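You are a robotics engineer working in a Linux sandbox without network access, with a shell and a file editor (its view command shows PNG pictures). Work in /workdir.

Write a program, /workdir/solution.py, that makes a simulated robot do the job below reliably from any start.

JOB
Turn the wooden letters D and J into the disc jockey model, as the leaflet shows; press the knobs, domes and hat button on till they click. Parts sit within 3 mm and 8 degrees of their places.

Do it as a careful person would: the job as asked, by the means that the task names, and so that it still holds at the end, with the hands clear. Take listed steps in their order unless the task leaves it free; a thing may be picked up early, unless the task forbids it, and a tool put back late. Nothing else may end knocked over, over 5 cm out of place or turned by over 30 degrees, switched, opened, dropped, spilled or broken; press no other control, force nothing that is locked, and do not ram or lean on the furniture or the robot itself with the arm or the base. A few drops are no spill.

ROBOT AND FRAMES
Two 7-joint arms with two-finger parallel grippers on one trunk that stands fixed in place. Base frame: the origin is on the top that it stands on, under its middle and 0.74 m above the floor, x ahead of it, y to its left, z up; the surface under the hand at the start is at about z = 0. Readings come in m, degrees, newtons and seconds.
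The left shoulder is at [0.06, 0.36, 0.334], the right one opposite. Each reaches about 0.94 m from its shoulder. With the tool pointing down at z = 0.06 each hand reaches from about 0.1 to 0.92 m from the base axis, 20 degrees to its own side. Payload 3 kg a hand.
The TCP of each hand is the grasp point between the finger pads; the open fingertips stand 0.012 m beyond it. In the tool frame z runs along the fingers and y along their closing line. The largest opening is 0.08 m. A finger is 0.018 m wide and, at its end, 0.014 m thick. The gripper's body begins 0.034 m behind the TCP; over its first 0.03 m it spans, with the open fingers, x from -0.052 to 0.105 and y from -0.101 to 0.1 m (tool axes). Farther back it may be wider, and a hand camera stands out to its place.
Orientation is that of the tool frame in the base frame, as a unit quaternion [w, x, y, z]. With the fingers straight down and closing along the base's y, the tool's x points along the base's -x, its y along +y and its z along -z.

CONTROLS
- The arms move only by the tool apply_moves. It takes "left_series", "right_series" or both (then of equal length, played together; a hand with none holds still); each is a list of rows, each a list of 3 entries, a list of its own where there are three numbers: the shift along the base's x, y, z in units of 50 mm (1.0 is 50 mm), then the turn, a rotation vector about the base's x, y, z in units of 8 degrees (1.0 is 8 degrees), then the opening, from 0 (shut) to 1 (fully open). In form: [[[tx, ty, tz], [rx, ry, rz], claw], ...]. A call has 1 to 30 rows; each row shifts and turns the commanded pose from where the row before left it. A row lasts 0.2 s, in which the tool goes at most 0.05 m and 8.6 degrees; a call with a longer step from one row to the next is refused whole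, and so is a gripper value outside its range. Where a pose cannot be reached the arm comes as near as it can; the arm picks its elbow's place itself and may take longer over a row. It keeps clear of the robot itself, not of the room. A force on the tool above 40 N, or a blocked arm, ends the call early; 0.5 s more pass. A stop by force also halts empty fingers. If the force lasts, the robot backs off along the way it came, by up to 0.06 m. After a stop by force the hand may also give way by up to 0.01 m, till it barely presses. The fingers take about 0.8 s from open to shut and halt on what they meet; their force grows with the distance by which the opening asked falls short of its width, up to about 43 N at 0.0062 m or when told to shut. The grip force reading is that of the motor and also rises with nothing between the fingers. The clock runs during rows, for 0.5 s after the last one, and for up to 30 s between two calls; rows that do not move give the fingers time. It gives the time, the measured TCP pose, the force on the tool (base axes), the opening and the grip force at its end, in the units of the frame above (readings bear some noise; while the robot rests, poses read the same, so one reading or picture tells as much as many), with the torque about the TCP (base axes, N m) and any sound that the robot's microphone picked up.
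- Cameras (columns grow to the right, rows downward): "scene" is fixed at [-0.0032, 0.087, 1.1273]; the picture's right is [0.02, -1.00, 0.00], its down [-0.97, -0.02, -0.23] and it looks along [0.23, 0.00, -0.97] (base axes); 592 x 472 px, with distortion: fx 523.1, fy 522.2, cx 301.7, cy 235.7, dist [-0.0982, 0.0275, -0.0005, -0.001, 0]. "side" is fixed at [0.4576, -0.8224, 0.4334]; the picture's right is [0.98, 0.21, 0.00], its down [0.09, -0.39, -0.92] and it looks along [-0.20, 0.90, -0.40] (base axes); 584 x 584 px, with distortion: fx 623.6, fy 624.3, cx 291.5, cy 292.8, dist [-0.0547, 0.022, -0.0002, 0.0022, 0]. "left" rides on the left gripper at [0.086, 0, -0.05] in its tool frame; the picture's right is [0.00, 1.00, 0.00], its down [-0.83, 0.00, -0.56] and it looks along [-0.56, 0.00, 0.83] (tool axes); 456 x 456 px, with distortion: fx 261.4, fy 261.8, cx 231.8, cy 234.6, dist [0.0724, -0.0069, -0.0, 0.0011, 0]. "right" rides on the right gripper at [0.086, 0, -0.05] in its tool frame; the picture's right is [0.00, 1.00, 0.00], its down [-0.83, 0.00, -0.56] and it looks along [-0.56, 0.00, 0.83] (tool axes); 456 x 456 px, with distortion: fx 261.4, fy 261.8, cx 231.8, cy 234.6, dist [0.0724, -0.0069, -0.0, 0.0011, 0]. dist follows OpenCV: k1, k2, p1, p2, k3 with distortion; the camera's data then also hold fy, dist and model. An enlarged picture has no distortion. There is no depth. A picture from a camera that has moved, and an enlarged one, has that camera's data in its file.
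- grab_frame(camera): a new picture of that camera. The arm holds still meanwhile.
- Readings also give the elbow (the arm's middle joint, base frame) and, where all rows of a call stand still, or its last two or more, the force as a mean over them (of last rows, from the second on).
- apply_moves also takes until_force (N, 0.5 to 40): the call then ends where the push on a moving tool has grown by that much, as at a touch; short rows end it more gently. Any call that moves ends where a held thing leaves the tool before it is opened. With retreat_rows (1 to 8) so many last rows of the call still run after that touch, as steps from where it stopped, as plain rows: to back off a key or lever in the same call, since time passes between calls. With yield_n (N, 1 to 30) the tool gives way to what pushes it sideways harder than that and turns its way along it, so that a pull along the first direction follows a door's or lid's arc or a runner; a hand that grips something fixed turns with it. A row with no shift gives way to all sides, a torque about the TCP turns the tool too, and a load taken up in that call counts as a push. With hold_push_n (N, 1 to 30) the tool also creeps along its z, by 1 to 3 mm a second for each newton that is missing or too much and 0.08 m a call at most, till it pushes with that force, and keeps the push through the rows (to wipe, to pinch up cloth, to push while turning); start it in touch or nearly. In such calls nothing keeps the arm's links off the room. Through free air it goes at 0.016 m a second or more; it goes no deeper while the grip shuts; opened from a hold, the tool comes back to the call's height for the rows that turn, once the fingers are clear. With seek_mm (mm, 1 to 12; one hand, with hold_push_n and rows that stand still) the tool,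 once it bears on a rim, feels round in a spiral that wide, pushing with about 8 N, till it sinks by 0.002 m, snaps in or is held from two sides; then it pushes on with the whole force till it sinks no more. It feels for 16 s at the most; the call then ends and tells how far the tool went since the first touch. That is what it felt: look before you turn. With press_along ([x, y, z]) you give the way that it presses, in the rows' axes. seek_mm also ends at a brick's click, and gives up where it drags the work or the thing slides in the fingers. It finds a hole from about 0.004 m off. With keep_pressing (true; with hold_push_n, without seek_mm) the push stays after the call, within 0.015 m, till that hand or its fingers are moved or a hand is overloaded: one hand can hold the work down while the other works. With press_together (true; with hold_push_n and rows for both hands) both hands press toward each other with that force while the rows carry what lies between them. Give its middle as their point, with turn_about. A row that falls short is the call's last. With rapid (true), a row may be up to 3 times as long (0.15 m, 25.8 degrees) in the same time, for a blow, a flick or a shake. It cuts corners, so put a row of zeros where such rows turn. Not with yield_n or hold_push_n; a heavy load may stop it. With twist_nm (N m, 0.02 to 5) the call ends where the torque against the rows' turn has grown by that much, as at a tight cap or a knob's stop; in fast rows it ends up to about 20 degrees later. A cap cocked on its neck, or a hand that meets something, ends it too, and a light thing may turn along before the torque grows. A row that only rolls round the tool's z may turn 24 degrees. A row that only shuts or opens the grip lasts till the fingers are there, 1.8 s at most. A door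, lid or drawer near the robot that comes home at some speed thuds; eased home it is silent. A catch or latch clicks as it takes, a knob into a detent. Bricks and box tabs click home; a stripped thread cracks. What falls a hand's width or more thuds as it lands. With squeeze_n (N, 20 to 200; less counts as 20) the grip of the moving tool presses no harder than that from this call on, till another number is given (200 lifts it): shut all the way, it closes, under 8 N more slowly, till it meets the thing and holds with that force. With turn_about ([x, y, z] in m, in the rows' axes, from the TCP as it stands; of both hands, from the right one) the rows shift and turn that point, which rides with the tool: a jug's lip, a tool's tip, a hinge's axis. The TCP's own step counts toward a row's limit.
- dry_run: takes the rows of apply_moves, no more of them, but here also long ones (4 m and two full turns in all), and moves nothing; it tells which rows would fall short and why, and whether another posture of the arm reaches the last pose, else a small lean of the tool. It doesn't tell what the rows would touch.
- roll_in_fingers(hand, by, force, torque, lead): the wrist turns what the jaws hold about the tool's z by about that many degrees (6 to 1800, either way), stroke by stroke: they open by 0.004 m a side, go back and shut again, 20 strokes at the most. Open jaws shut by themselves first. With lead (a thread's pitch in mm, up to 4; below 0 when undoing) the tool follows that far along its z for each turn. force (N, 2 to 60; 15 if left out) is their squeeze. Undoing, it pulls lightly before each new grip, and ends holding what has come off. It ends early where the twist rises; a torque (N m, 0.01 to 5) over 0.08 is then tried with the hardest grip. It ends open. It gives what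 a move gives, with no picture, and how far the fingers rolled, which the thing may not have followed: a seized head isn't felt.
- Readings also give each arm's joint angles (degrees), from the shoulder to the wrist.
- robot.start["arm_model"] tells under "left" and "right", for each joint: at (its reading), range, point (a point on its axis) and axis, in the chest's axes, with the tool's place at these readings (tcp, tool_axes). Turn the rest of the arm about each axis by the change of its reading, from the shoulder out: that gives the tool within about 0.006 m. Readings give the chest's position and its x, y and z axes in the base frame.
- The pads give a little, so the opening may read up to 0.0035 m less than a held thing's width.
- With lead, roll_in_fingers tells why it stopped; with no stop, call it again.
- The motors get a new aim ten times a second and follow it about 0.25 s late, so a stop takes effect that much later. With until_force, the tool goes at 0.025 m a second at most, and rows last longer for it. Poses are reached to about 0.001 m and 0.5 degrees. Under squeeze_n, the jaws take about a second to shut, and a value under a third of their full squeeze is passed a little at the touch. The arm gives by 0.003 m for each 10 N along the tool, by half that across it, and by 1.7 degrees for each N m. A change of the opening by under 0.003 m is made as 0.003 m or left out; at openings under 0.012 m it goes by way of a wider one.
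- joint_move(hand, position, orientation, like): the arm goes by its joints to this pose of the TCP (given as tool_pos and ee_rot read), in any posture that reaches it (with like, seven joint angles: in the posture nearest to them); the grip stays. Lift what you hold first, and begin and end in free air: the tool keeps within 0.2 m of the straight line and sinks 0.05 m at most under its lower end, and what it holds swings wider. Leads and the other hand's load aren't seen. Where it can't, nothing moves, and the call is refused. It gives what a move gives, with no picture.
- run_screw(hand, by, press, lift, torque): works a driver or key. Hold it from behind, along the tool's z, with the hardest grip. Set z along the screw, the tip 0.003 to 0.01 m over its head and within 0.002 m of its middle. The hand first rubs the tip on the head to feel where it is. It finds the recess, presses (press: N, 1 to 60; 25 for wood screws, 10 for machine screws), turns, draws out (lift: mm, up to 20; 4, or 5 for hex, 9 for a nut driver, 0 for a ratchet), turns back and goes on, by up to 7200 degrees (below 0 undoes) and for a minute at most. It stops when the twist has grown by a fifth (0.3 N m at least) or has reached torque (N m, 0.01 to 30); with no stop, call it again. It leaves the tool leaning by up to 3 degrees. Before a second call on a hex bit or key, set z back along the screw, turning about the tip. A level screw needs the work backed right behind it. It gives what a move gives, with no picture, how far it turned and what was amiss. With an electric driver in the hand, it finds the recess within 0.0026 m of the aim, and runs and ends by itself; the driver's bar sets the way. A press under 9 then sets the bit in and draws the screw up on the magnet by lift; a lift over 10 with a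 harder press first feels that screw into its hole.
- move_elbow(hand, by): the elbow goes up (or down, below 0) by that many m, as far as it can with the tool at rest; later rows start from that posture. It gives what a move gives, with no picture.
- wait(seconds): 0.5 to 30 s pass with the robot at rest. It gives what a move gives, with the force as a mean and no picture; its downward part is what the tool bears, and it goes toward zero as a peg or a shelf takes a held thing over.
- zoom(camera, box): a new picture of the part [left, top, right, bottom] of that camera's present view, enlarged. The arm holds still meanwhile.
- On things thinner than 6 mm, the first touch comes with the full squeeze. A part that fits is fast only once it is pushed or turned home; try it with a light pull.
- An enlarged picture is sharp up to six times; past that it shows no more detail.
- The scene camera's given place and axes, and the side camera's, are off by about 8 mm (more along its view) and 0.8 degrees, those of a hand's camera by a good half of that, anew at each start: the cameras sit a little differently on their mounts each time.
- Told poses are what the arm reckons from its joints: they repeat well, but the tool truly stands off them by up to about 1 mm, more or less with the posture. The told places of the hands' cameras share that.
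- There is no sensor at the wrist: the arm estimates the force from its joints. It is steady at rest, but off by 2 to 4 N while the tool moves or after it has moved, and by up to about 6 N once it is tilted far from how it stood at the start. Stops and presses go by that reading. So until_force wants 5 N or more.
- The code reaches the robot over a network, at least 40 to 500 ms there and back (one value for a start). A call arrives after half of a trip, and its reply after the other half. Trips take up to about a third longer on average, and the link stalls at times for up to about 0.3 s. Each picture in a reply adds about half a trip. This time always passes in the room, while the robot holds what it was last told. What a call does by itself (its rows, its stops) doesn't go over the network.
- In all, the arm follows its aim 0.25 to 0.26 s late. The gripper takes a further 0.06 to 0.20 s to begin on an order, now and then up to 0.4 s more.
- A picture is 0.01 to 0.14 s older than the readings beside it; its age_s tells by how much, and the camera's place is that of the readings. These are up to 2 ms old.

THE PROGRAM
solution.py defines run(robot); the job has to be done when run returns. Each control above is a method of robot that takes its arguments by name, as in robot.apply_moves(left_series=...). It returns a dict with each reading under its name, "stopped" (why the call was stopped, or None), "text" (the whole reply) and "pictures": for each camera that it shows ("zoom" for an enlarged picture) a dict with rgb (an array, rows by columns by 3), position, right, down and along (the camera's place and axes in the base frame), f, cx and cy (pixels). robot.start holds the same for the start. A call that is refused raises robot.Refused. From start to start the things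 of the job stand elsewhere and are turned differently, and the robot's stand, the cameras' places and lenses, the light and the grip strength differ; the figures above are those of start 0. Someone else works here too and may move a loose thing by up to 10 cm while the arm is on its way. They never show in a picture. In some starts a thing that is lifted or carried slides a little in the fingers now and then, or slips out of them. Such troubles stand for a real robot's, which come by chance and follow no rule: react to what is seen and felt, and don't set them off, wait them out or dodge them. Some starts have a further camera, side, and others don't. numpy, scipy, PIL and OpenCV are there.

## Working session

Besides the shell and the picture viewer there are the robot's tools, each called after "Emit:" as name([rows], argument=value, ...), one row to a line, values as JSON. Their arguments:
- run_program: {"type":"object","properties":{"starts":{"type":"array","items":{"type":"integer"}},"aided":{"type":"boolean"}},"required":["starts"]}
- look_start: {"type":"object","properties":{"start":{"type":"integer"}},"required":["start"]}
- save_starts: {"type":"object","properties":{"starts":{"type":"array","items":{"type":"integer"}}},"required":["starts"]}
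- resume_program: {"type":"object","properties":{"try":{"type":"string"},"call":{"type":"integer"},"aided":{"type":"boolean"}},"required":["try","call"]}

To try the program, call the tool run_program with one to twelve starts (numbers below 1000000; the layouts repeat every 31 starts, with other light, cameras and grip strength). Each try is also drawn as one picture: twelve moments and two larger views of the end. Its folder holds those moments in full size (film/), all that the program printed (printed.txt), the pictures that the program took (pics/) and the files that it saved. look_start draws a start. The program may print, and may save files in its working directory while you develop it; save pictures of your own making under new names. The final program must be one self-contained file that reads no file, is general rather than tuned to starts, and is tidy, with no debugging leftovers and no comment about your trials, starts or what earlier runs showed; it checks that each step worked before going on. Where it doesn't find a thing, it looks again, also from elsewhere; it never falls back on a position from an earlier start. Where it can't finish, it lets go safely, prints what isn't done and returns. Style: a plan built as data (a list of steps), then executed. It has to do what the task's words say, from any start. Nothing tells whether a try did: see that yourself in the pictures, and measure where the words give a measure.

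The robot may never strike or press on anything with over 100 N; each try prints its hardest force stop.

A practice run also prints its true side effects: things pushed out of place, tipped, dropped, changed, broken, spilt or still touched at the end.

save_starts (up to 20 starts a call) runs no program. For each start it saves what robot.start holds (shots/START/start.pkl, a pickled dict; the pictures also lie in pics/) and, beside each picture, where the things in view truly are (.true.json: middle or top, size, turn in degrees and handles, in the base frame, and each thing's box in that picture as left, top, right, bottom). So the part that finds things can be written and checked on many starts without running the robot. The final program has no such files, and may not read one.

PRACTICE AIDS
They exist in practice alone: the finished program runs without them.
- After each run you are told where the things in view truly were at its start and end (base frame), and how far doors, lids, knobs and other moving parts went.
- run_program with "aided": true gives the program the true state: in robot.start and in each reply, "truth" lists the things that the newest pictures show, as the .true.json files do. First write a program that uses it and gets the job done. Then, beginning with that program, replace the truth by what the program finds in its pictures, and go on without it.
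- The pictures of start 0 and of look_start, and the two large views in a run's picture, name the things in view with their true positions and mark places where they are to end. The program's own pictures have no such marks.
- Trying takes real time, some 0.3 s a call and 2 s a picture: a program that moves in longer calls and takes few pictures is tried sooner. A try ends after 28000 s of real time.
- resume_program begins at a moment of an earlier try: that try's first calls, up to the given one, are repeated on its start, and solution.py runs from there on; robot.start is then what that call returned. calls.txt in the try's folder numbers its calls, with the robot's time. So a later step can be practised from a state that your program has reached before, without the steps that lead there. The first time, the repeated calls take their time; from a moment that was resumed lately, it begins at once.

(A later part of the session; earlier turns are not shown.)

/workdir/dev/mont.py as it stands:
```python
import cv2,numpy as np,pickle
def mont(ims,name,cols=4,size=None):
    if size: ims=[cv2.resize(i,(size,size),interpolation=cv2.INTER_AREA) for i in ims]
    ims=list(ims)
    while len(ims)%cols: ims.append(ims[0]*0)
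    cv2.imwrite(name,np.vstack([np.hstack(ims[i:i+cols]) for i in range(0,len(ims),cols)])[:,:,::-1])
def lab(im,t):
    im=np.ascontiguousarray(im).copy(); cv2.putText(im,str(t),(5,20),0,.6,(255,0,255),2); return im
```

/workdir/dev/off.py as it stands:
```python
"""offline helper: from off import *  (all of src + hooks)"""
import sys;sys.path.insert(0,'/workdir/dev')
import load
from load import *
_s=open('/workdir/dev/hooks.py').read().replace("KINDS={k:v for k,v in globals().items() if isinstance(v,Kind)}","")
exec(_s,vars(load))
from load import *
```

View /workdir/tmp/a.png

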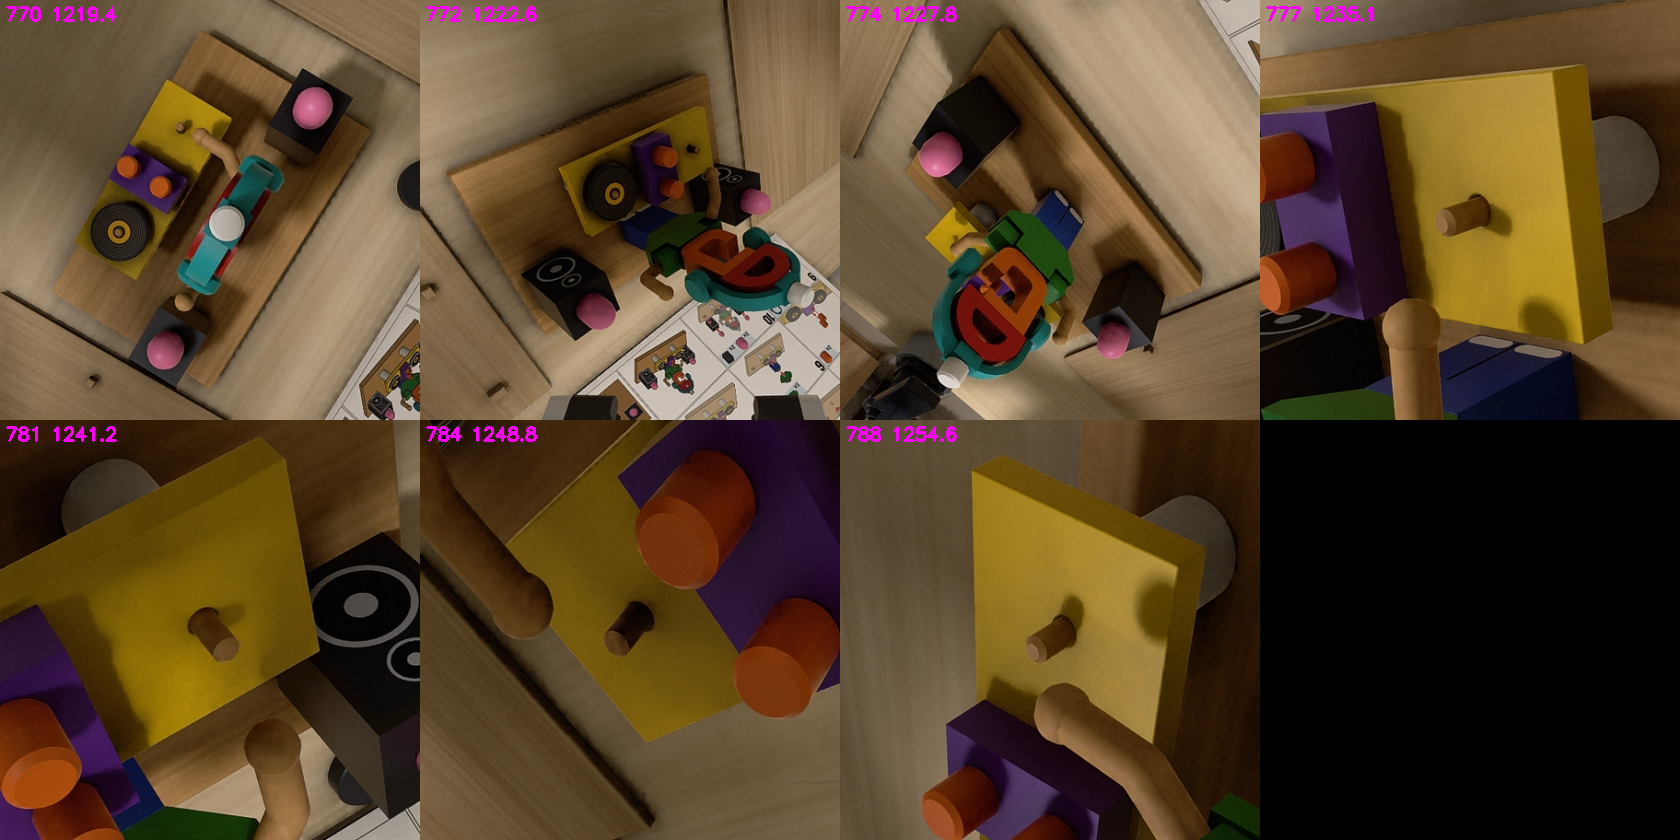

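```bash
cd /workdir; cat src/57_hull.py src/45_fit.py; sed -n 1,212p src/40_edges.py; cat src/15_colours.py
```

```text
# ----------------------------------------------------------------------------
# Finding painted things
# ----------------------------------------------------------------------------

class Sight:
    """A view read for paints, with what is known already screened out."""
    STRIDE = 4

    def __init__(self, view, bodies, corner):
        self.view = view
        columns, rows = (np.arange(0, size, self.STRIDE) + 1.5 for size in view.size)
        rays = view.rays(np.stack(np.meshgrid(columns, rows), -1).reshape(-1, 2))
        cover, colour = np.full(len(rays), np.inf), np.full(len(rays), UNSEEN)
        for body in in_the_way(bodies + view.riders, view.eye, rays):
            depth, _, colours = trace_body(body, view.eye, rays)
            colour = np.where(depth < cover, colours if body.kind.pinches or body.kind.colour == WOOD else BACKDROP, colour)
            cover = np.minimum(cover, depth)
        centres, radii = np.float32(view.balls[:, :3] - view.eye), np.float32(view.balls[:, 3:])
        along = centres @ np.float32(unit(rays)).T
        hit = along > np.sqrt(np.maximum(dot(centres, centres)[:, None] - (radii + 0.012) ** 2, 0))
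        arm = np.where(hit, along - radii / 2, np.inf).min(0, initial=np.inf) / norm(rays)
        colour[arm < cover], cover = BACKDROP, np.minimum(cover, arm)
        ground = corner - view.eye + rays * view.eye[2] / np.minimum(rays[:, 2:], -1e-3)
        colour[np.isinf(cover) & np.any((ground[:, :2] < 0.005) | (ground[:, :2] > TABLE - 0.005), 1)] = BACKDROP
        self.cover = ndimage.minimum_filter(np.float32(cover).reshape(len(rows), -1), 3)
        colour = ndimage.minimum_filter(np.uint8(colour).reshape(len(rows), -1), 3)
        colour = colour.repeat(self.STRIDE, 0).repeat(self.STRIDE, 1)[:view.size[1], :view.size[0]]
        self.labels = view.labels.copy()
        self.labels[(view.labels == colour) & (colour != WOOD)] = UNSEEN
        self.labels[(colour == BACKDROP) & np.isin(view.labels, (WHITE, BLACK))] = BACKDROP

    def labels_at(self, points):
        pixels, depth = self.view.project(points)
        inside = self.view.holds(pixels) & (depth > 0.03)
        x, y = np.round(pixels[inside]).astype(int).T
        labels = np.full(len(points), UNSEEN)
        labels[inside] = np.where(depth[inside] < self.cover[y // self.STRIDE, x // self.STRIDE], self.labels[y, x], UNSEEN)
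        return labels


@dataclass(eq=False)
class Blob:
    """A lump of space that shows one paint from every side."""
    colour: int
    points: np.ndarray
    volume: float

    @property
    def centre(self):
        return self.points.mean(0)

    def may_be(self, kind):
        if self.colour == COLOUR_INDEX.get(kind.label):
            return 0.03 < self.volume / kind.volume < 1
        return kind.colour == self.colour and 0.2 < self.volume / kind.volume < 15


def solid_paints(sights, points):
    """For each point of a box-shaped grid, the paint that the views agree on; wood where they don't."""
    votes = np.zeros((UNSEEN + 1, len(points)), np.uint8)
    ends = box_corners(points[None, [0, -1]])
    for sight in sights:
        pixels, depth = sight.view.project(ends)
        if depth.min() < 0.03 or np.all((pixels.max(0) > 0) & (pixels.min(0) < sight.view.size)):
            alive = np.nonzero(votes[WOOD] < 3)[0]
            votes[sight.labels_at(points[alive]), alive] += 1
    paint, count = votes[:WOOD].argmax(0), votes[:WOOD].max(0)
    against = votes[WOOD] + votes[BACKDROP] * (paint < WHITE)
    return np.uint8(np.where((count >= 2) & (against <= count // 3) & (2 * count >= votes[:WOOD].sum(0)), paint, WOOD))


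def find_blobs(sights, low, high, step):
    origin = np.asarray(low) + step / 2
    paints = np.full(np.ceil((high - origin) / step).astype(int), WOOD, np.uint8)
    for i, j in itertools.product(range(0, paints.shape[0], 40), range(0, paints.shape[1], 40)):
        tile = paints[i:i + 40, j:j + 40]
        tile.flat = solid_paints(sights, origin + step * (np.argwhere(tile == WOOD) + (i, j, 0)))
    blobs = []
    for colour in np.unique(paints[paints != WOOD]):
        lumps = ndimage.label(paints == colour, np.ones((3, 3, 3)))[0]
        for index, box in enumerate(ndimage.find_objects(lumps), 1):
            cells = np.argwhere(lumps[box] == index) + [side.start for side in box]
            blobs.append(Blob(int(colour), origin + step * cells, len(cells) * step ** 3))
    return sorted(blobs, key=lambda blob: -blob.volume)

def spread(shift, angle, axes=np.eye(4)):
    """A covariance of small motions, from the likely shift in mm and turn in degrees (one value, or one per axis)."""
    root = np.kron(np.eye(2), axes[:3, :3]) * np.r_[np.broadcast_to(shift, 3) * MM, np.broadcast_to(angle, 3) * DEG]
    return root @ root.T


LOOSE = spread(15, 20)
FINE_REACHES = (1.5, 0.8, 0.4)
WIDE_REACHES = (5, 3) + FINE_REACHES


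@dataclass
class Fit:
    motion: np.ndarray      # takes the bodies from where they were thought to be to where they show
    covariance: np.ndarray
    support: np.ndarray     # per view, the millimetres of edge that were found and that were sought
    lesson: tuple           # the camera's correction and its covariance after this fit

    @property
    def share(self):
        return self.support[:, 0].sum() / max(self.support[:, 1].sum(), 1e-6)

    @property
    def last_share(self):
        return self.support[-1, 0] / max(self.support[-1, 1], 1e-6)

    def refutes(self, least_share):
        """Whether the last view should show enough of the bodies to tell, and doesn't."""
        return self.support[-1, 1] > 30 and self.last_share < least_share

    @property
    def evidence(self):
        found, sought = self.support.sum(0)
        return found - 0.8 * (sought - found)


def fit_edges(sightings, others=(), prior=LOOSE, reaches=WIDE_REACHES, count=160, wobble=0.3, blur=0.06, learn=False,
              pivot=None):
    """Moves rigid groups of bodies, one group for each view, all by one motion until their edges match the pictures.

    Each view may be off by a wobble of its own, and each edge by a blur (in mm, like the reaches of the search).
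    With learn, the mount of the camera that took all the views is estimated along with it.
    """
    camera = sightings[0][0].camera
    correction = camera.correction
    pivot = sightings[0][1][0].centre if pivot is None else pivot
    size = 12 + 3 * len(sightings)
    stiffness = np.diag(np.full(size, (wobble * MM) ** -2))
    stiffness[:6, :6] = np.linalg.inv(prior)
    stiffness[6:12, 6:12] = np.linalg.inv(camera.covariance)
    state = np.zeros(size)
    for reach in reaches:
        motion = nudged(np.eye(4), state[:6], pivot)
        rows, support = [], np.zeros((len(sightings), 2))
        for index, (view, bodies) in enumerate(sightings):
            own = slice(12 + 3 * index, 15 + 3 * index)
            group = [body.moved(shifted(motion, state[own])) for body in bodies]
            found = [(body, visible_edges(view, body, [b for b in group if b is not body] + list(others), count))
                     for body in group]
            edges = Edges(*(np.concatenate([getattr(e, name) for _, e in found]) for name in vars(found[0][1])))
            if len(edges.share) < 4:
                continue
            points = np.vstack([carry(body.pose, e.points(body.shape)) for body, e in found])
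            pixels, depth = view.project(points)
            scale = view.focal[0] * MM / np.median(depth)
            offsets, clarity = match_edges(view, edges, pixels, max(2.5, reach * scale))
            jacobian = np.zeros((len(points), size))
            jacobian[:, :6] = motion_jacobian(view, points, edges.across, pivot + state[:3])
            jacobian[:, own] = jacobian[:, :3]
            if learn:
                by_eye = -motion_jacobian(view, points, edges.across, view.eye)
                jacobian[:, 6:12] = (by_eye.reshape(-1, 3) @ view.pose[:3, :3]).reshape(-1, 6)
            noise = max(0.7, max(blur, reach / 4) * scale)
            rows.append((jacobian / noise, (offsets + jacobian @ state) / noise,
                         clarity * edges.weight * min(1, 30 / len(points))))
            close = np.abs(offsets) < max(1.5, 0.3 * scale)
            worth = edges.weight * edges.length / scale
            support[index] = worth @ (close * np.minimum(1, 2 * clarity)), worth.sum()
        information = stiffness
        if rows:
            jacobian, wanted, weight = map(np.concatenate, zip(*rows))
            for width, power in ((3, 1), (2, 1), (1.5, 1), (1.5, 2), (1.5, 2)):
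                trust = weight / (1 + ((wanted - jacobian @ state) / width) ** 2) ** power
                information = stiffness + jacobian.T @ (jacobian * trust[:, None])
                state = np.linalg.solve(information, jacobian.T @ (trust * wanted))
        camera.correction = correction @ frame(rot_of(state[9:12]), state[6:9])
    covariance = np.linalg.inv(information)
    lesson, camera.correction = (camera.correction, covariance[6:12, 6:12]), correction
    return Fit(nudged(np.eye(4), state[:6], pivot), covariance[:6, :6], support, lesson)

# ----------------------------------------------------------------------------
# Pictures, and fitting shapes to their edges
# ----------------------------------------------------------------------------

class Camera:
    """What has been learnt of a camera: how it truly sits on its mount, how sure that is, and its colour cast."""

    def __init__(self):
        self.correction = np.eye(4)
        self.covariance = np.diag([6 * MM] * 3 + [0.6 * DEG] * 3) ** 2
        self.gain = np.ones(3, np.float32)


class View:
    """A picture without distortion, with the pose of its camera and the robot's bodies that may show in it."""

    def __init__(self, picture, camera, riders=(), balls=np.zeros((0, 4))):
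        self.raw, self.camera, self.riders, self.balls = picture['rgb'], camera, list(riders), balls
        self.size = np.array(self.raw.shape[1::-1])
        self.focal = np.array([picture['f'], picture.get('fy', picture['f'])])
        self.middle = np.array([picture['cx'], picture['cy']])
        u, _, vt = np.linalg.svd(np.transpose([picture['right'], picture['down'], picture['along']]))
        self.told = frame(u @ vt, picture['position'])

    @property
    def pose(self):
        return self.told @ self.camera.correction

    @property
    def tool(self):
        return self.told @ inverse(CAMERA_MOUNT)

    @property
    def rgb(self):
        return self.raw * self.camera.gain

    @property
    def eye(self):
        return self.pose[:3, 3]

    @cached_property
    def labels(self):
        return paint_labels(cv2.GaussianBlur(self.rgb, (0, 0), 0.8), 0.14 * self.focal[0] / self.eye[2])

    @property
    def matrix(self):
        """The 3 x 4 matrix that takes points to pixels times their depth."""
        pose = self.pose
        optics = np.array([[self.focal[0], 0, self.middle[0]], [0, self.focal[1], self.middle[1]], [0, 0, 1]])
        return optics @ pose[:3, :3].T @ np.c_[np.eye(3), -pose[:3, 3]]

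    def project(self, points):
        """Pixels and depths of points."""
        matrix, shape = self.matrix, np.shape(points)[:-1]
        scaled = matrix[:, :3] @ np.reshape(points, (-1, 3)).T + matrix[:, 3:]
        return (scaled[:2] / np.maximum(scaled[2], 1e-3)).T.reshape(shape + (2,)), scaled[2].reshape(shape)

    def rays(self, pixels):
        """Rays through pixels, scaled to a depth of one."""
        back = np.linalg.inv(self.matrix[:, :3])
        return pixels @ back[:, :2].T + back[:, 2]

    def holds(self, pixels, border=0):
        x, y = pixels[..., 0], pixels[..., 1]
        return (np.minimum(x, y) >= border) & (x <= self.size[0] - 1 - border) & (y <= self.size[1] - 1 - border)

    @lru_cache(maxsize=32)
    def blurred(self, blur):
        return cv2.GaussianBlur(self.raw.astype(np.uint16) * 64, (0, 0), blur)

    def sample(self, pixels, blur=0.6):
        flat = np.asarray(pixels, np.float32).reshape(len(pixels), -1, 2)
        levels = cv2.remap(self.blurred(blur), flat, None, cv2.INTER_LINEAR, borderMode=cv2.BORDER_REPLICATE)
        return levels.reshape(pixels.shape[:-1] + (3,)) * (self.camera.gain / 64)


def trace_body(body, eye, rays):
    """Depths at which rays from an eye meet a body, with the normals and colours there (-1 on a miss)."""
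    shape, rot = body.shape, body.pose[:3, :3]
    to_centre = body.centre - eye
    near = np.nonzero((to_centre @ to_centre - shape.radius ** 2) * dot(rays, rays) < (rays @ to_centre) ** 2)[0]
    depth, normal, colour = np.full(len(rays), np.inf), np.zeros((len(rays), 3)), np.full(len(rays), -1)
    if len(near):
        depth[near], plane = shape.trace((eye - body.pose[:3, 3]) @ rot, rays[near] @ rot)
        normal[near] = shape.planes[plane, :3]
        colour[near] = np.where(np.isfinite(depth[near]), shape.colours[shape.plane_piece[plane]], -1)
    return depth, normal, colour


def in_the_way(bodies, eye, rays):
    """Those bodies that a bundle of rays comes near."""
    if not len(rays) or not bodies:
        return []
    middle = unit(rays.mean(0))
    width = np.arccos(min(1, (unit(rays) @ middle).min()))
    centres, radii = np.array([body.centre for body in bodies]) - eye, np.array([body.shape.radius for body in bodies])
    sines = radii / norm(centres)
    near = (angle_between(centres, middle) < width + np.arcsin(np.minimum(1, sines))) | (sines > 1)
    return list(itertools.compress(bodies, near))


def nearest_depth(bodies, eye, rays):
    depths = [trace_body(body, eye, rays)[0] for body in in_the_way(bodies, eye, rays)]
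    return np.min([np.full(len(rays), np.inf)] + depths, 0)


@dataclass
class Edges:
    """Samples of the edges that a shape shows in one view."""
    ends: np.ndarray      # the two corners that each lies between
    share: np.ndarray     # how far from the first to the second
    across: np.ndarray    # unit normal in the picture
    sides: np.ndarray     # colours behind and ahead along that normal, -1 for the background
    length: np.ndarray    # the pixels of edge that each stands for

    def points(self, shape):
        a, b = shape.corners[self.ends[:, 0]], shape.corners[self.ends[:, 1]]
        return a + self.share[:, None] * (b - a)

    @property
    def weight(self):
        """Borders of a colour count fully; creases, and wood against the wooden table, show less surely."""
        faint = (self.sides < 0) | (self.sides == WOOD)
        return np.where((self.sides[:, 0] == self.sides[:, 1]) | faint.all(1), 0.45, 1.0)

    def only(self, keep):
        return Edges(*(column[keep] for column in vars(self).values()))


def visible_edges(view, body, others, count):
    """Up to count samples of the outline, creases and colour borders that no other body hides."""
    shape, pose = body.shape, body.pose
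    eye = carry(inverse(pose), view.eye)
    facing = np.einsum('ekj,ej->ek', shape.edge_normals, eye - shape.corners[shape.edge_ends[:, 0]]) > 0
    ends = shape.edge_ends[(facing[:, 0] != facing[:, 1]) | (shape.sharp & facing[:, 0])]
    pixels = view.project(carry(pose, shape.corners))[0]
    run = pixels[ends[:, 1]] - pixels[ends[:, 0]]
    length = np.minimum(norm(run), 400)
    total = np.cumsum(length) + 1e-9
    spacing = max(total[-1] / count, 2.5)
    marks = (np.arange(count) + 0.5) * spacing
    marks = marks[marks < total[-1]]
    which = np.searchsorted(total, marks)
    edges = Edges(ends[which], 1 - (total[which] - marks) / length[which], unit(run[which]) @ [[0, 1], [-1, 0]],
                  np.zeros((len(which), 2), int), np.full(len(which), spacing))
    pixels, depth = view.project(carry(pose, edges.points(shape)))
    inside = view.holds(pixels, 4) & (depth > 0.02)
    edges, pixels, depth = edges.only(inside), pixels[inside], depth[inside]
    beside = np.concatenate([pixels + side * 0.8 * edges.across for side in (-1, 1, 0)])
    met, normal, colour = (a.reshape(3, len(pixels), *a.shape[1:])
                           for a in trace_body(body, view.eye, view.rays(beside)))
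    met = np.minimum(met, 9)
    stands_out = ((colour[0] != colour[1]) | (dot(normal[0], normal[1]) < np.cos(CREASE))
                  | (np.abs(met[0] - met[1]) > 6 * MM))
    edges.sides = colour[:2].T
    seen = stands_out & (met[2] > depth - 0.4 * MM) & (np.maximum(colour[0], colour[1]) >= 0)
    edges, pixels, depth = edges.only(seen), pixels[seen], depth[seen]
    beside = np.concatenate([pixels + side * 4 * edges.across for side in (-1, 1)])
    hidden = nearest_depth(list(others) + view.riders, view.eye, view.rays(beside)).reshape(2, -1).min(0)
    return edges.only(hidden > depth - 3 * MM)


def match_edges(view, edges, pixels, reach):
    """For each sample, how far along its normal the picture shows the edge, and how clearly (0 to 1)."""
    step = max(1, int(round(reach / 9)))
    half = int(np.ceil(reach / step)) + 3
    offsets = np.arange(-half, half + 1) * step
    line = pixels[:, None] + offsets[:, None] * edges.across[:, None]
    along = (edges.across @ [[0, -1], [1, 0]])[:, None] * (step + 0.5)
    rgb = sum(view.sample(line + k * along, 0.6 * step) for k in (-1, 0, 1)) / 3
    logs = np.log(rgb + 14)
    change = logs[:, 2:] - logs[:, :-2]
    brightness = change @ np.float32([1, 1, 1]) / 3
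    contrast = np.hypot(brightness, 1.5 * norm(change - brightness[..., None]))
    behind, ahead = edges.sides[:, :1], edges.sides[:, 1:]
    hsv = shades(rgb)
    like_behind, like_ahead = (likeness(hsv, np.where(a < 0, b, a), 2.0) for a, b in ((behind, ahead), (ahead, behind)))
    like_behind, like_ahead = like_behind[:, :-4], like_ahead[:, 4:]
    fits = ((0.12 + np.where(behind < 0, 1 - 0.7 * like_behind, like_behind))
            * (0.12 + np.where(ahead < 0, 1 - 0.7 * like_ahead, like_ahead)))
    strength = contrast[:, 1:-1]
    peak = (strength >= contrast[:, :-2]) & (strength >= contrast[:, 2:])
    clarity = peak * strength ** 2 / (strength ** 2 + 0.07 ** 2) * np.minimum(1, 1.5 * np.sqrt(fits))
    best = np.argmax(clarity * np.sqrt(fits * strength) * np.exp(-(offsets[2:-2] / reach) ** 2), 1)
    rows = np.arange(len(pixels))
    window = rgb[rows[:, None], best[:, None] + np.arange(5)]
    level = np.einsum('nkc,nc->nk', window, window[:, 3] - window[:, 1])
    before, middle, after = (level[:, 2:] - level[:, :-2]).T
    nudge = np.clip((after - before) / np.maximum(2 * (2 * middle - before - after), 1e-6), -0.8, 0.8)
    return offsets[best + 2] + nudge * step, clarity[rows, best]


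def motion_jacobian(view, points, across, pivot):
    """Pixels along the normals for each small shift and turn of points about a pivot."""
    local = (points - view.eye) @ view.pose[:3, :3]
    scaled = across * view.focal / local[..., 2:]
    by_shift = np.concatenate([scaled, -dot(scaled, local[..., :2])[..., None] / local[..., 2:]], -1)
    by_shift = by_shift @ view.pose[:3, :3].T
    return np.concatenate([by_shift, np.cross(points - pivot, by_shift)], -1)


def nudged(pose, motion, pivot):
    """A pose after a shift and a turn about a pivot."""
    rot = rot_of(motion[..., 3:])
    return frame(rot, pivot + motion[..., :3] - (rot @ pivot[..., None])[..., 0]) @ pose


def level(motion, pivot):
    """A motion without its tilt about a pivot."""
    return nudged(np.eye(4), np.r_[carry(motion, pivot) - pivot, 0, 0, vector_of(motion[:3, :3])[2]], pivot)

# ----------------------------------------------------------------------------
# Colours
# ----------------------------------------------------------------------------

ANY_HUE = (-200, 560)
COLOURS = {  # ranges of hue, saturation and brightness
    'red': ((352, 368), (0.45, 1), (25, 999)), 'orange': ((12, 24), (0.5, 1), (45, 999)),
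    'yellow': ((42, 58), (0.48, 1), (45, 999)), 'green': ((85, 140), (0.22, 1), (15, 999)),
    'teal': ((158, 195), (0.22, 1), (15, 999)), 'blue': ((212, 240), (0.36, 1), (20, 999)),
    'purple': ((258, 292), (0.3, 1), (20, 999)), 'pink': ((318, 346), (0.2, 0.75), (45, 999)),
    'white': (ANY_HUE, (0, 0.14), (55, 999)), 'black': (ANY_HUE, (0, 0.24), (0, 76)),
    'wood': ((27, 39), (0.38, 0.9), (30, 999)), 'grey': (ANY_HUE, (0, 0.25), (45, 200)),
    'hole': (ANY_HUE, (0, 1), (0, 999))}
COLOUR_INDEX = {name: i for i, name in enumerate(COLOURS)}
WHITE, BLACK, WOOD, HOLE = (COLOUR_INDEX[name] for name in ('white', 'black', 'wood', 'hole'))
BACKDROP, UNSEEN = len(COLOURS), len(COLOURS) + 1
COLOUR_MIDDLES = np.mean(list(COLOURS.values()), -1).astype(np.float32)
COLOUR_SPANS = np.ptp(list(COLOURS.values()), axis=-1).astype(np.float32) / 2


def shades(rgb):
    """Hue, saturation and brightness; the saturation is damped in the dark, where it is mostly noise."""
    hsv = cv2.cvtColor(np.asarray(rgb, np.float32).reshape(1, -1, 3), cv2.COLOR_RGB2HSV).reshape(np.shape(rgb))
    hsv[..., 1] *= hsv[..., 2] / (hsv[..., 2] + 14 + np.maximum(40 - hsv[..., 2], 0))
    return hsv


def likeness(hsv, colour, slack=1.0):
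    """From 0 to 1, how well shades pass for a colour."""
    off, span = np.abs(hsv - COLOUR_MIDDLES[colour]), COLOUR_SPANS[colour]
    off[..., 0] = np.minimum(off[..., 0], np.abs(360 - off[..., 0]))
    out = np.maximum(off - span, 0)
    square = (out[..., 0] / (0.3 * span[..., 0])) ** 2 + (out[..., 1] / 0.045) ** 2 + (out[..., 2] / 10) ** 2
    return np.exp(-0.5 * square / slack ** 2)


def paint_labels(rgb, window):
    """The paint that each pixel shows; all that is none counts as wood.

    White and black are judged against the surroundings within a window of so many pixels.
    """
    hsv = shades(rgb)
    levels = np.clip(hsv * [0, 255, 1], 1, 255).astype(np.uint8)
    around = cv2.medianBlur(levels, min(int(window), 254) | 1).astype(np.float32)
    relative = hsv * np.clip(np.float32([1, 0.3 * 255, 140]) / around, np.float32([1, 0.65, 0.7]), np.float32([1, 2, 1.6]))
    likes = [likeness(hsv, colour) for colour in range(WHITE)] + [likeness(relative - np.float32([0, 0, 45]), WHITE)]
    relative[..., 1] = hsv[..., 1] * np.clip(relative[..., 2] / 70, 0.62, 1)
    likes += [likeness(relative, BLACK), np.full(hsv.shape[:-1], 0.6, np.float32)]
    return np.argmax(likes, 0).astype(np.uint8)
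```

```bash
cd /workdir; grep -n "UNSEEN\|BACKDROP" src/*.py; cat tmp/p1.py | head -60; cat dev/hooks.py; cat dev/load.py | head -60; cat dev/sub.py
```

```text
src/15_colours.py:16:BACKDROP, UNSEEN = len(COLOURS), len(COLOURS) + 1
src/57_hull.py:14:        cover, colour = np.full(len(rays), np.inf), np.full(len(rays), UNSEEN)
src/57_hull.py:17:            colour = np.where(depth < cover, colours if body.kind.pinches or body.kind.colour == WOOD else BACKDROP, colour)
src/57_hull.py:23:        colour[arm < cover], cover = BACKDROP, np.minimum(cover, arm)
src/57_hull.py:25:        colour[np.isinf(cover) & np.any((ground[:, :2] < 0.005) | (ground[:, :2] > TABLE - 0.005), 1)] = BACKDROP
src/57_hull.py:30:        self.labels[(view.labels == colour) & (colour != WOOD)] = UNSEEN
src/57_hull.py:31:        self.labels[(colour == BACKDROP) & np.isin(view.labels, (WHITE, BLACK))] = BACKDROP
src/57_hull.py:37:        labels = np.full(len(points), UNSEEN)
src/57_hull.py:38:        labels[inside] = np.where(depth[inside] < self.cover[y // self.STRIDE, x // self.STRIDE], self.labels[y, x], UNSEEN)
src/57_hull.py:61:    votes = np.zeros((UNSEEN + 1, len(points)), np.uint8)
src/57_hull.py:69:    against = votes[WOOD] + votes[BACKDROP] * (paint < WHITE)
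src/58_search.py:31:        barred = (labels == WOOD) | ((labels == BACKDROP) & (blob.colour < WHITE))
src/58_search.py:94:        seen = (dot(unit(rays), normals) < -0.25) & (colours != HOLE) & (sight.labels_at(points) != UNSEEN)
src/58_search.py:113:                and np.all(sight.labels_at(points) != UNSEEN)):
src/70_cell.py:245:        return [sight for sight in sights if np.mean(sight.labels_at(points) != UNSEEN) > 0.25]
import sys;sys.path.insert(0,'/workdir/dev')
from off import *
def lean(p): return np.arccos(np.clip(-p[2,2],-1,1))/DEG
def stock(s):
    cps=sorted([f for f in glob.glob('/workdir/runs/*/cp_stock.pkl') if int(f.split('start')[1].split('/')[0])%31==s]) if s<31 else sorted(glob.glob(f'/workdir/runs/*_start{s}/cp_stock.pkl'))
    for f in cps[::-1]:
        c=restore(None,f)
        if c.model:
            c.cloth=heaped(c.cloth) if c.cloth[:,2].max()<.046 else c.cloth;return c
    d=undump(sorted(glob.glob(f'/workdir/runs/*_start{s}/stock.pkl'))[-1]);c=Cell(types.SimpleNamespace(start=start(s)));c.corner=d['corner']
    c.loose,c.model,c.furniture,c.cloth=d['loose'],d['model'],d['furniture'],heaped(d['cloth']);c.doubt=.012
    return c
def show(m): return 'none' if not m.lanes else '%s %.1f w%.0f %s'%(m.hand.side[0],m.cost,m.lanes[0].width/MM,'/'.join('%.0f'%lean(l.pose) for l in m.lanes))
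def toppled(b):
    ups=b.kind.rests[:,2,:3]@b.pose[:3,:3].T;up=ups[ups[:,2].argmax()];c=carry(b.pose,b.kind.middle);fl=CELL[0].floor_under(c[None])[0]
    return Body(b.kind,shifted(b.kind.standing(rot_onto(up,UP)@b.pose[:3,:3]),[c[0],c[1],fl]))
def upto(c,name):
    for st in PLAN:
        if st.name==name: return st
        P=[b for b in c.loose if b.kind is st.kind]
        if P: c.loose.remove(P[0])
        c.model.append(st.body(c.model[0]))
def sim_step(c,st):
    t0=time.time();txt='';bad=False;c.dead_ends=[]
    for k in range(8):
        P=[b for b in c.loose if b.kind is st.kind]
        if not P: return 'MISSING',True
        c.attempts[st]=k
        try: r=plan_rescue(c,st);m=r or plan_fetch(c,st,P)
        except Setback: txt+=' NONE '+desc(P[0]);c.loose.remove(P[0]);bad=True;break
        if r: txt+=' | RESCUE'
        c.loose.remove(m.part);sl=m.lanes[0].slide
        if sl.any():
            c.dead_ends.append(m.part.centre);bad=True;txt+=' | NUDGE %s %s %s'%(desc(m.part),show(m),(sl/MM).round());c.loose.append(m.part.moved(frame(pos=sl-.003*unit(sl))));continue
        txt+=' | '+desc(m.part)+' '+show(m);bad|=m.cost>3.5 or not m.target.final
        if m.target.final: break
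        c.stops[st]+=m.part.kind is st.kind
        c.loose.append(toppled(m.lanes[1].part))
    return txt.replace(KNAME[st.kind][:7],'')+' %.0fs'%(time.time()-t0),bad
if __name__=='__main__':
  for a in sys.argv[1:]:
    s=int(a);c=stock(s);T0=time.time();out=[]
    for st in PLAN:
        txt,bad=sim_step(c,st)
        if bad: out.append('  %s%s'%(st.name,txt))
        c.model.append(st.body(c.model[0]))
    print('layout',s,'%.0fs'%(time.time()-T0));print('\n'.join(out),flush=True)


# ---- development hooks
import pickle,time,os,types,traceback
np.set_printoptions(suppress=True,linewidth=200,precision=3)
KINDS={k:v for k,v in globals().items() if isinstance(v,Kind)}
KNAME={v:k for k,v in KINDS.items()}
def pack(o):
    if isinstance(o,View): return dict(_='view',raw=o.raw,focal=o.focal,middle=o.middle,told=o.told,riders=pack(o.riders),balls=o.balls,cam=id(o.camera),corr=o.camera.correction,cov=o.camera.covariance,gain=o.camera.gain)
    if isinstance(o,Body): return dict(_='body',kind=KNAME[o.kind],pose=o.pose,step=o.step and o.step.name)
    if isinstance(o,Kind): return dict(_='kind',kind=KNAME[o])
    if isinstance(o,(list,tuple)): return [pack(x) for x in o]
    if isinstance(o,dict): return {k:pack(x) for k,x in o.items()}
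    return o
def unbody(o):
    if isinstance(o,list): return [unbody(x) for x in o]
    return o and Body(KINDS[o['kind']],o['pose'],next((s for s in PLAN if s.name==o.get('step')),None))
def dump(name,**kw): pickle.dump(pack(kw),open(name+'.pkl','wb'))
T0=time.time();CALLS=[0];CELL=[]
LOG=[None]
def say(*a):
    if LOG[0] is None: LOG[0]=open('log.txt','a') if '/runs/' in os.getcwd() else __import__('sys').stdout
    print('[%4.0f|%4.0f|%4.0f|%d]'%(CELL[0].reply['time'],time.time()-T0,time.process_time(),CALLS[0]),*a,flush=True,file=LOG[0])
def desc(b):
    R=b.pose[:3,:3];return '%s(%.0f,%.0f,%.1f)y%.0f%s'%(KNAME[b.kind][:7],*(b.centre/MM),np.arctan2(R[1,0],R[0,0])/DEG,'' if R[2,2]>.999 else '^%.0f'%(np.arccos(R[2,2])/DEG))
def diff(a,b,axes=np.eye(3)):
    return '%s mm %s deg'%(((b[:3,3]-a[:3,3])@axes/MM).round(2),(vector_of(b[:3,:3]@a[:3,:3].T)@axes/DEG).round(1))
_init=Cell.__init__
def init(self,robot): _init(self,robot);CELL[:]=[self]
Cell.__init__=init
_call=Cell.call
def call(self,name,**kw):
    def note(ok):
        if name=='joint_move': pickle.dump(dict(kw,ok=ok,before=before,after={h.side:h.q for h in self.hands},opening={h.side:h.opening for h in self.hands},t=self.reply['time']),open('moves.pkl','ab'))
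    before={h.side:h.q for h in self.hands}
    try: r=_call(self,name,**kw)
    except self.robot.Refused as e: say('   refused',name,str(e)[:90]);note(False);raise
    note(True)
    CALLS[0]+=1;return r
Cell.call=call
def checkpoint(c,name):
    if not os.path.exists('start.pkl'): pickle.dump(c.start0 if hasattr(c,'start0') else c.robot.start,open('start.pkl','wb'))
    dump('cp_'+name,calls=CALLS[0],clicked=[s.name for s in c.pressed],reply={k:v for k,v in c.reply.items() if k!='pictures'},corner=c.corner,doubt=c.doubt,cloth=c.cloth,furniture=c.furniture,model=c.model,loose=c.loose,
         hands=[dict(cam=vars(h.camera),offsets=np.array(h.offsets),asked=h.asked_opening,parked=h.parked,drift=h.drift,load=h.load,width=h.load_width) for h in c.hands])
def restore(robot,path):
    d=pickle.load(open(path,'rb'));st=pickle.load(open(os.path.dirname(path)+'/start.pkl','rb'))
    c=Cell(types.SimpleNamespace(start=st));c.start0=st;CALLS[0]=d['calls']
    if robot: c.robot=robot
    c.reply=d['reply'];c.corner,c.doubt,c.cloth=d['corner'],d['doubt'],d['cloth'];c.furniture,c.model,c.loose=(unbody(d[k]) for k in ('furniture','model','loose'))
    c.pressed={s for s in PLAN if s.name in d["clicked"]}
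    for h,s in zip(c.hands,d['hands']):
        h.calibrated=True
        vars(h.camera).update(s['cam']);h.offsets=list(s['offsets']);h.asked_opening,h.parked,h.drift,h.load,h.load_width=s['asked'],s['parked'],s['drift'],unbody(s['load']),s['width']
    return c
KIT=[s.kind for s in PLAN]
KEPT=[0]
def keep(view,bodies,others):
    if '/runs/' not in os.getcwd(): return
    im=np.clip(view.rgb,0,255).astype('u1').copy()
    for b in bodies:
        e=visible_edges(view,b,[o for o in list(bodies)+list(others) if o is not b],300)
        for p in view.project(carry(b.pose,e.points(b.shape)))[0]: cv2.circle(im,tuple(np.round(p*8).astype(int)),7,(255,0,0) if b.kind is HEADPHONES else (0,255,255),-1,cv2.LINE_AA,3)
    os.makedirs('ov',exist_ok=True);KEPT[0]+=1
    cv2.imwrite('ov/%04d_%d.jpg'%(CALLS[0],KEPT[0]),im[...,::-1],[1,85])
    pickle.dump(pack(dict(view=view,bodies=list(bodies),others=list(others))),open('ov/%04d_%d.pkl'%(CALLS[0],KEPT[0]),'wb'))
def sounds(c): return [l for l in c.reply['text'].split('\n') if not l.startswith(('left','right','chest','time','stopped'))]
def resumed(robot):
    return RESUME and restore(robot,'/workdir/runs/%s/cp_%s.pkl'%RESUME)
RESUME=None
import glob,os,pickle,sys
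_d=os.path.dirname(os.path.abspath(__file__))
for _f in sorted(glob.glob(_d+'/../src/[1-9]*.py')): exec(compile(open(_f).read(),_f,'exec'))
from mont import *
def start(s): return pickle.load(open(f'{_d}/../shots/{s}/start.pkl','rb'))
def proj(pic,P):
    C=np.array([pic['right'],pic['down'],pic['along']]); X=(np.asarray(P,float)-pic['position'])@C.T
    u=X[...,:2]/X[...,2:]
    if 'dist' in pic:
        k=pic['dist'];r=(u**2).sum(-1,keepdims=True);u=u*(1+k[0]*r+k[1]*r*r)
    return u*[pic['f'],pic.get('fy',pic['f'])]+[pic['cx'],pic['cy']],X[...,2]
def ray(pic,uv):
    u0=(np.asarray(uv,float)-[pic['cx'],pic['cy']])/[pic['f'],pic.get('fy',pic['f'])];u=u0
    if 'dist' in pic:
        k=pic['dist']
        for i in range(10): r=(u**2).sum(-1,keepdims=True);u=u0/(1+k[0]*r+k[1]*r*r)
    return u[...,:1]*pic['right']+u[...,1:]*pic['down']+pic['along']
def tri(obs):
    A=np.zeros((3,3));b=np.zeros(3)
    for pic,uv in obs:
        d=unit(ray(pic,uv));M=np.eye(3)-np.outer(d,d);A+=M;b+=M@pic['position']
    P=np.linalg.solve(A,b);return P.round(4),[float(norm(proj(pic,P)[0]-uv).round(1)) for pic,uv in obs]
def onz(pic,uv,z=0):
    d=ray(pic,uv);return (pic['position']+d*((z-pic['position'][2])/d[...,2:])).round(4)
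def ortho(pic,z=0,res=.002,x=(.85,-.2),y=(1.0,-.9)):
    X,Y=np.meshgrid(np.arange(x[0],x[1],-res),np.arange(y[0],y[1],-res),indexing='ij')
    u,d=proj(pic,np.stack([X,Y,X*0+z],-1));u[d<0]=-9
    return cv2.remap(pic['rgb'],u[...,0].astype('f4'),u[...,1].astype('f4'),cv2.INTER_LINEAR)
def undist(p):
    K=np.array([[p['f'],0,p['cx']],[0,p.get('fy',p['f']),p['cy']],[0,0,1]]);q=dict(p);q['rgb']=cv2.undistort(p['rgb'],K,np.array(p['dist']));q.pop('dist');return q
np.set_printoptions(suppress=True,linewidth=200,precision=3)
def truth(s):
    import json
    T={}
    for cam in ('scene','side','left','right'):
        try:
            for t in json.load(open(f'{_d}/../shots/{s}/pics/000_{cam}.true.json'))['things']:
                if not any(np.allclose(u['centre'],t['centre']) for u in T.get(t['name'],[])): T.setdefault(t['name'],[]).append(t)
        except FileNotFoundError: pass
    return T
KINDS={k:v for k,v in globals().items() if isinstance(v,Kind)}
KNAME={v:k for k,v in KINDS.items()}
def unpack(o,cams):
    if isinstance(o,dict):
        t=o.get('_')
        if t=='view':
            if o['cam'] not in cams: c=cams[o['cam']]=Camera();c.correction,c.covariance,c.gain=o['corr'],o['cov'],o['gain']
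            v=View.__new__(View);v.raw=o['raw'];v.focal=o['focal'];v.middle=o['middle'];v.told=o['told'];v.riders=unpack(o['riders'],cams);v.balls=o['balls'];v.camera=cams[o['cam']];v.size=np.array(v.raw.shape[1::-1]);return v
        if t=='body': return Body(KINDS[o['kind']],o['pose'])
        if t=='kind': return KINDS[o['kind']]
        return {k:unpack(x,cams) for k,x in o.items()}
    if isinstance(o,list): return [unpack(x,cams) for x in o]
    return o
def undump(f,cams=None): return unpack(pickle.load(open(f,'rb')),{} if cams is None else cams)
def overlay(v,bodies,others=(),scale=1,col=(0,255,255),n=300):
    im=cv2.resize(np.clip(v.rgb,0,255).astype('u1'),None,fx=scale,fy=scale,interpolation=cv2.INTER_CUBIC)
    for b in bodies:
        e=visible_edges(v,b,[o for o in list(bodies)+list(others) if o is not b],n)
        for p in v.project(carry(b.pose,e.points(b.shape)))[0]: cv2.circle(im,tuple(np.round(((p+.5)*scale-.5)*8).astype(int)),7*scale,(255,0,0) if b.kind is HEADPHONES else col,-1,cv2.LINE_AA,3)
    return im
def path(f): return f if '/' in f else '/workdir/src/%s.py'%f
def sub(f,a,b):
    f=path(f);s=open(f).read();assert s.count(a)==1,(f,a,s.count(a));open(f,'w').write(s.replace(a,b))
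def between_(f,a,b,new):
    f=path(f);s=open(f).read();i=s.index(a);j=s.index(b,i) if b else len(s);open(f,'w').write(s[:i]+new+s[j:])
```

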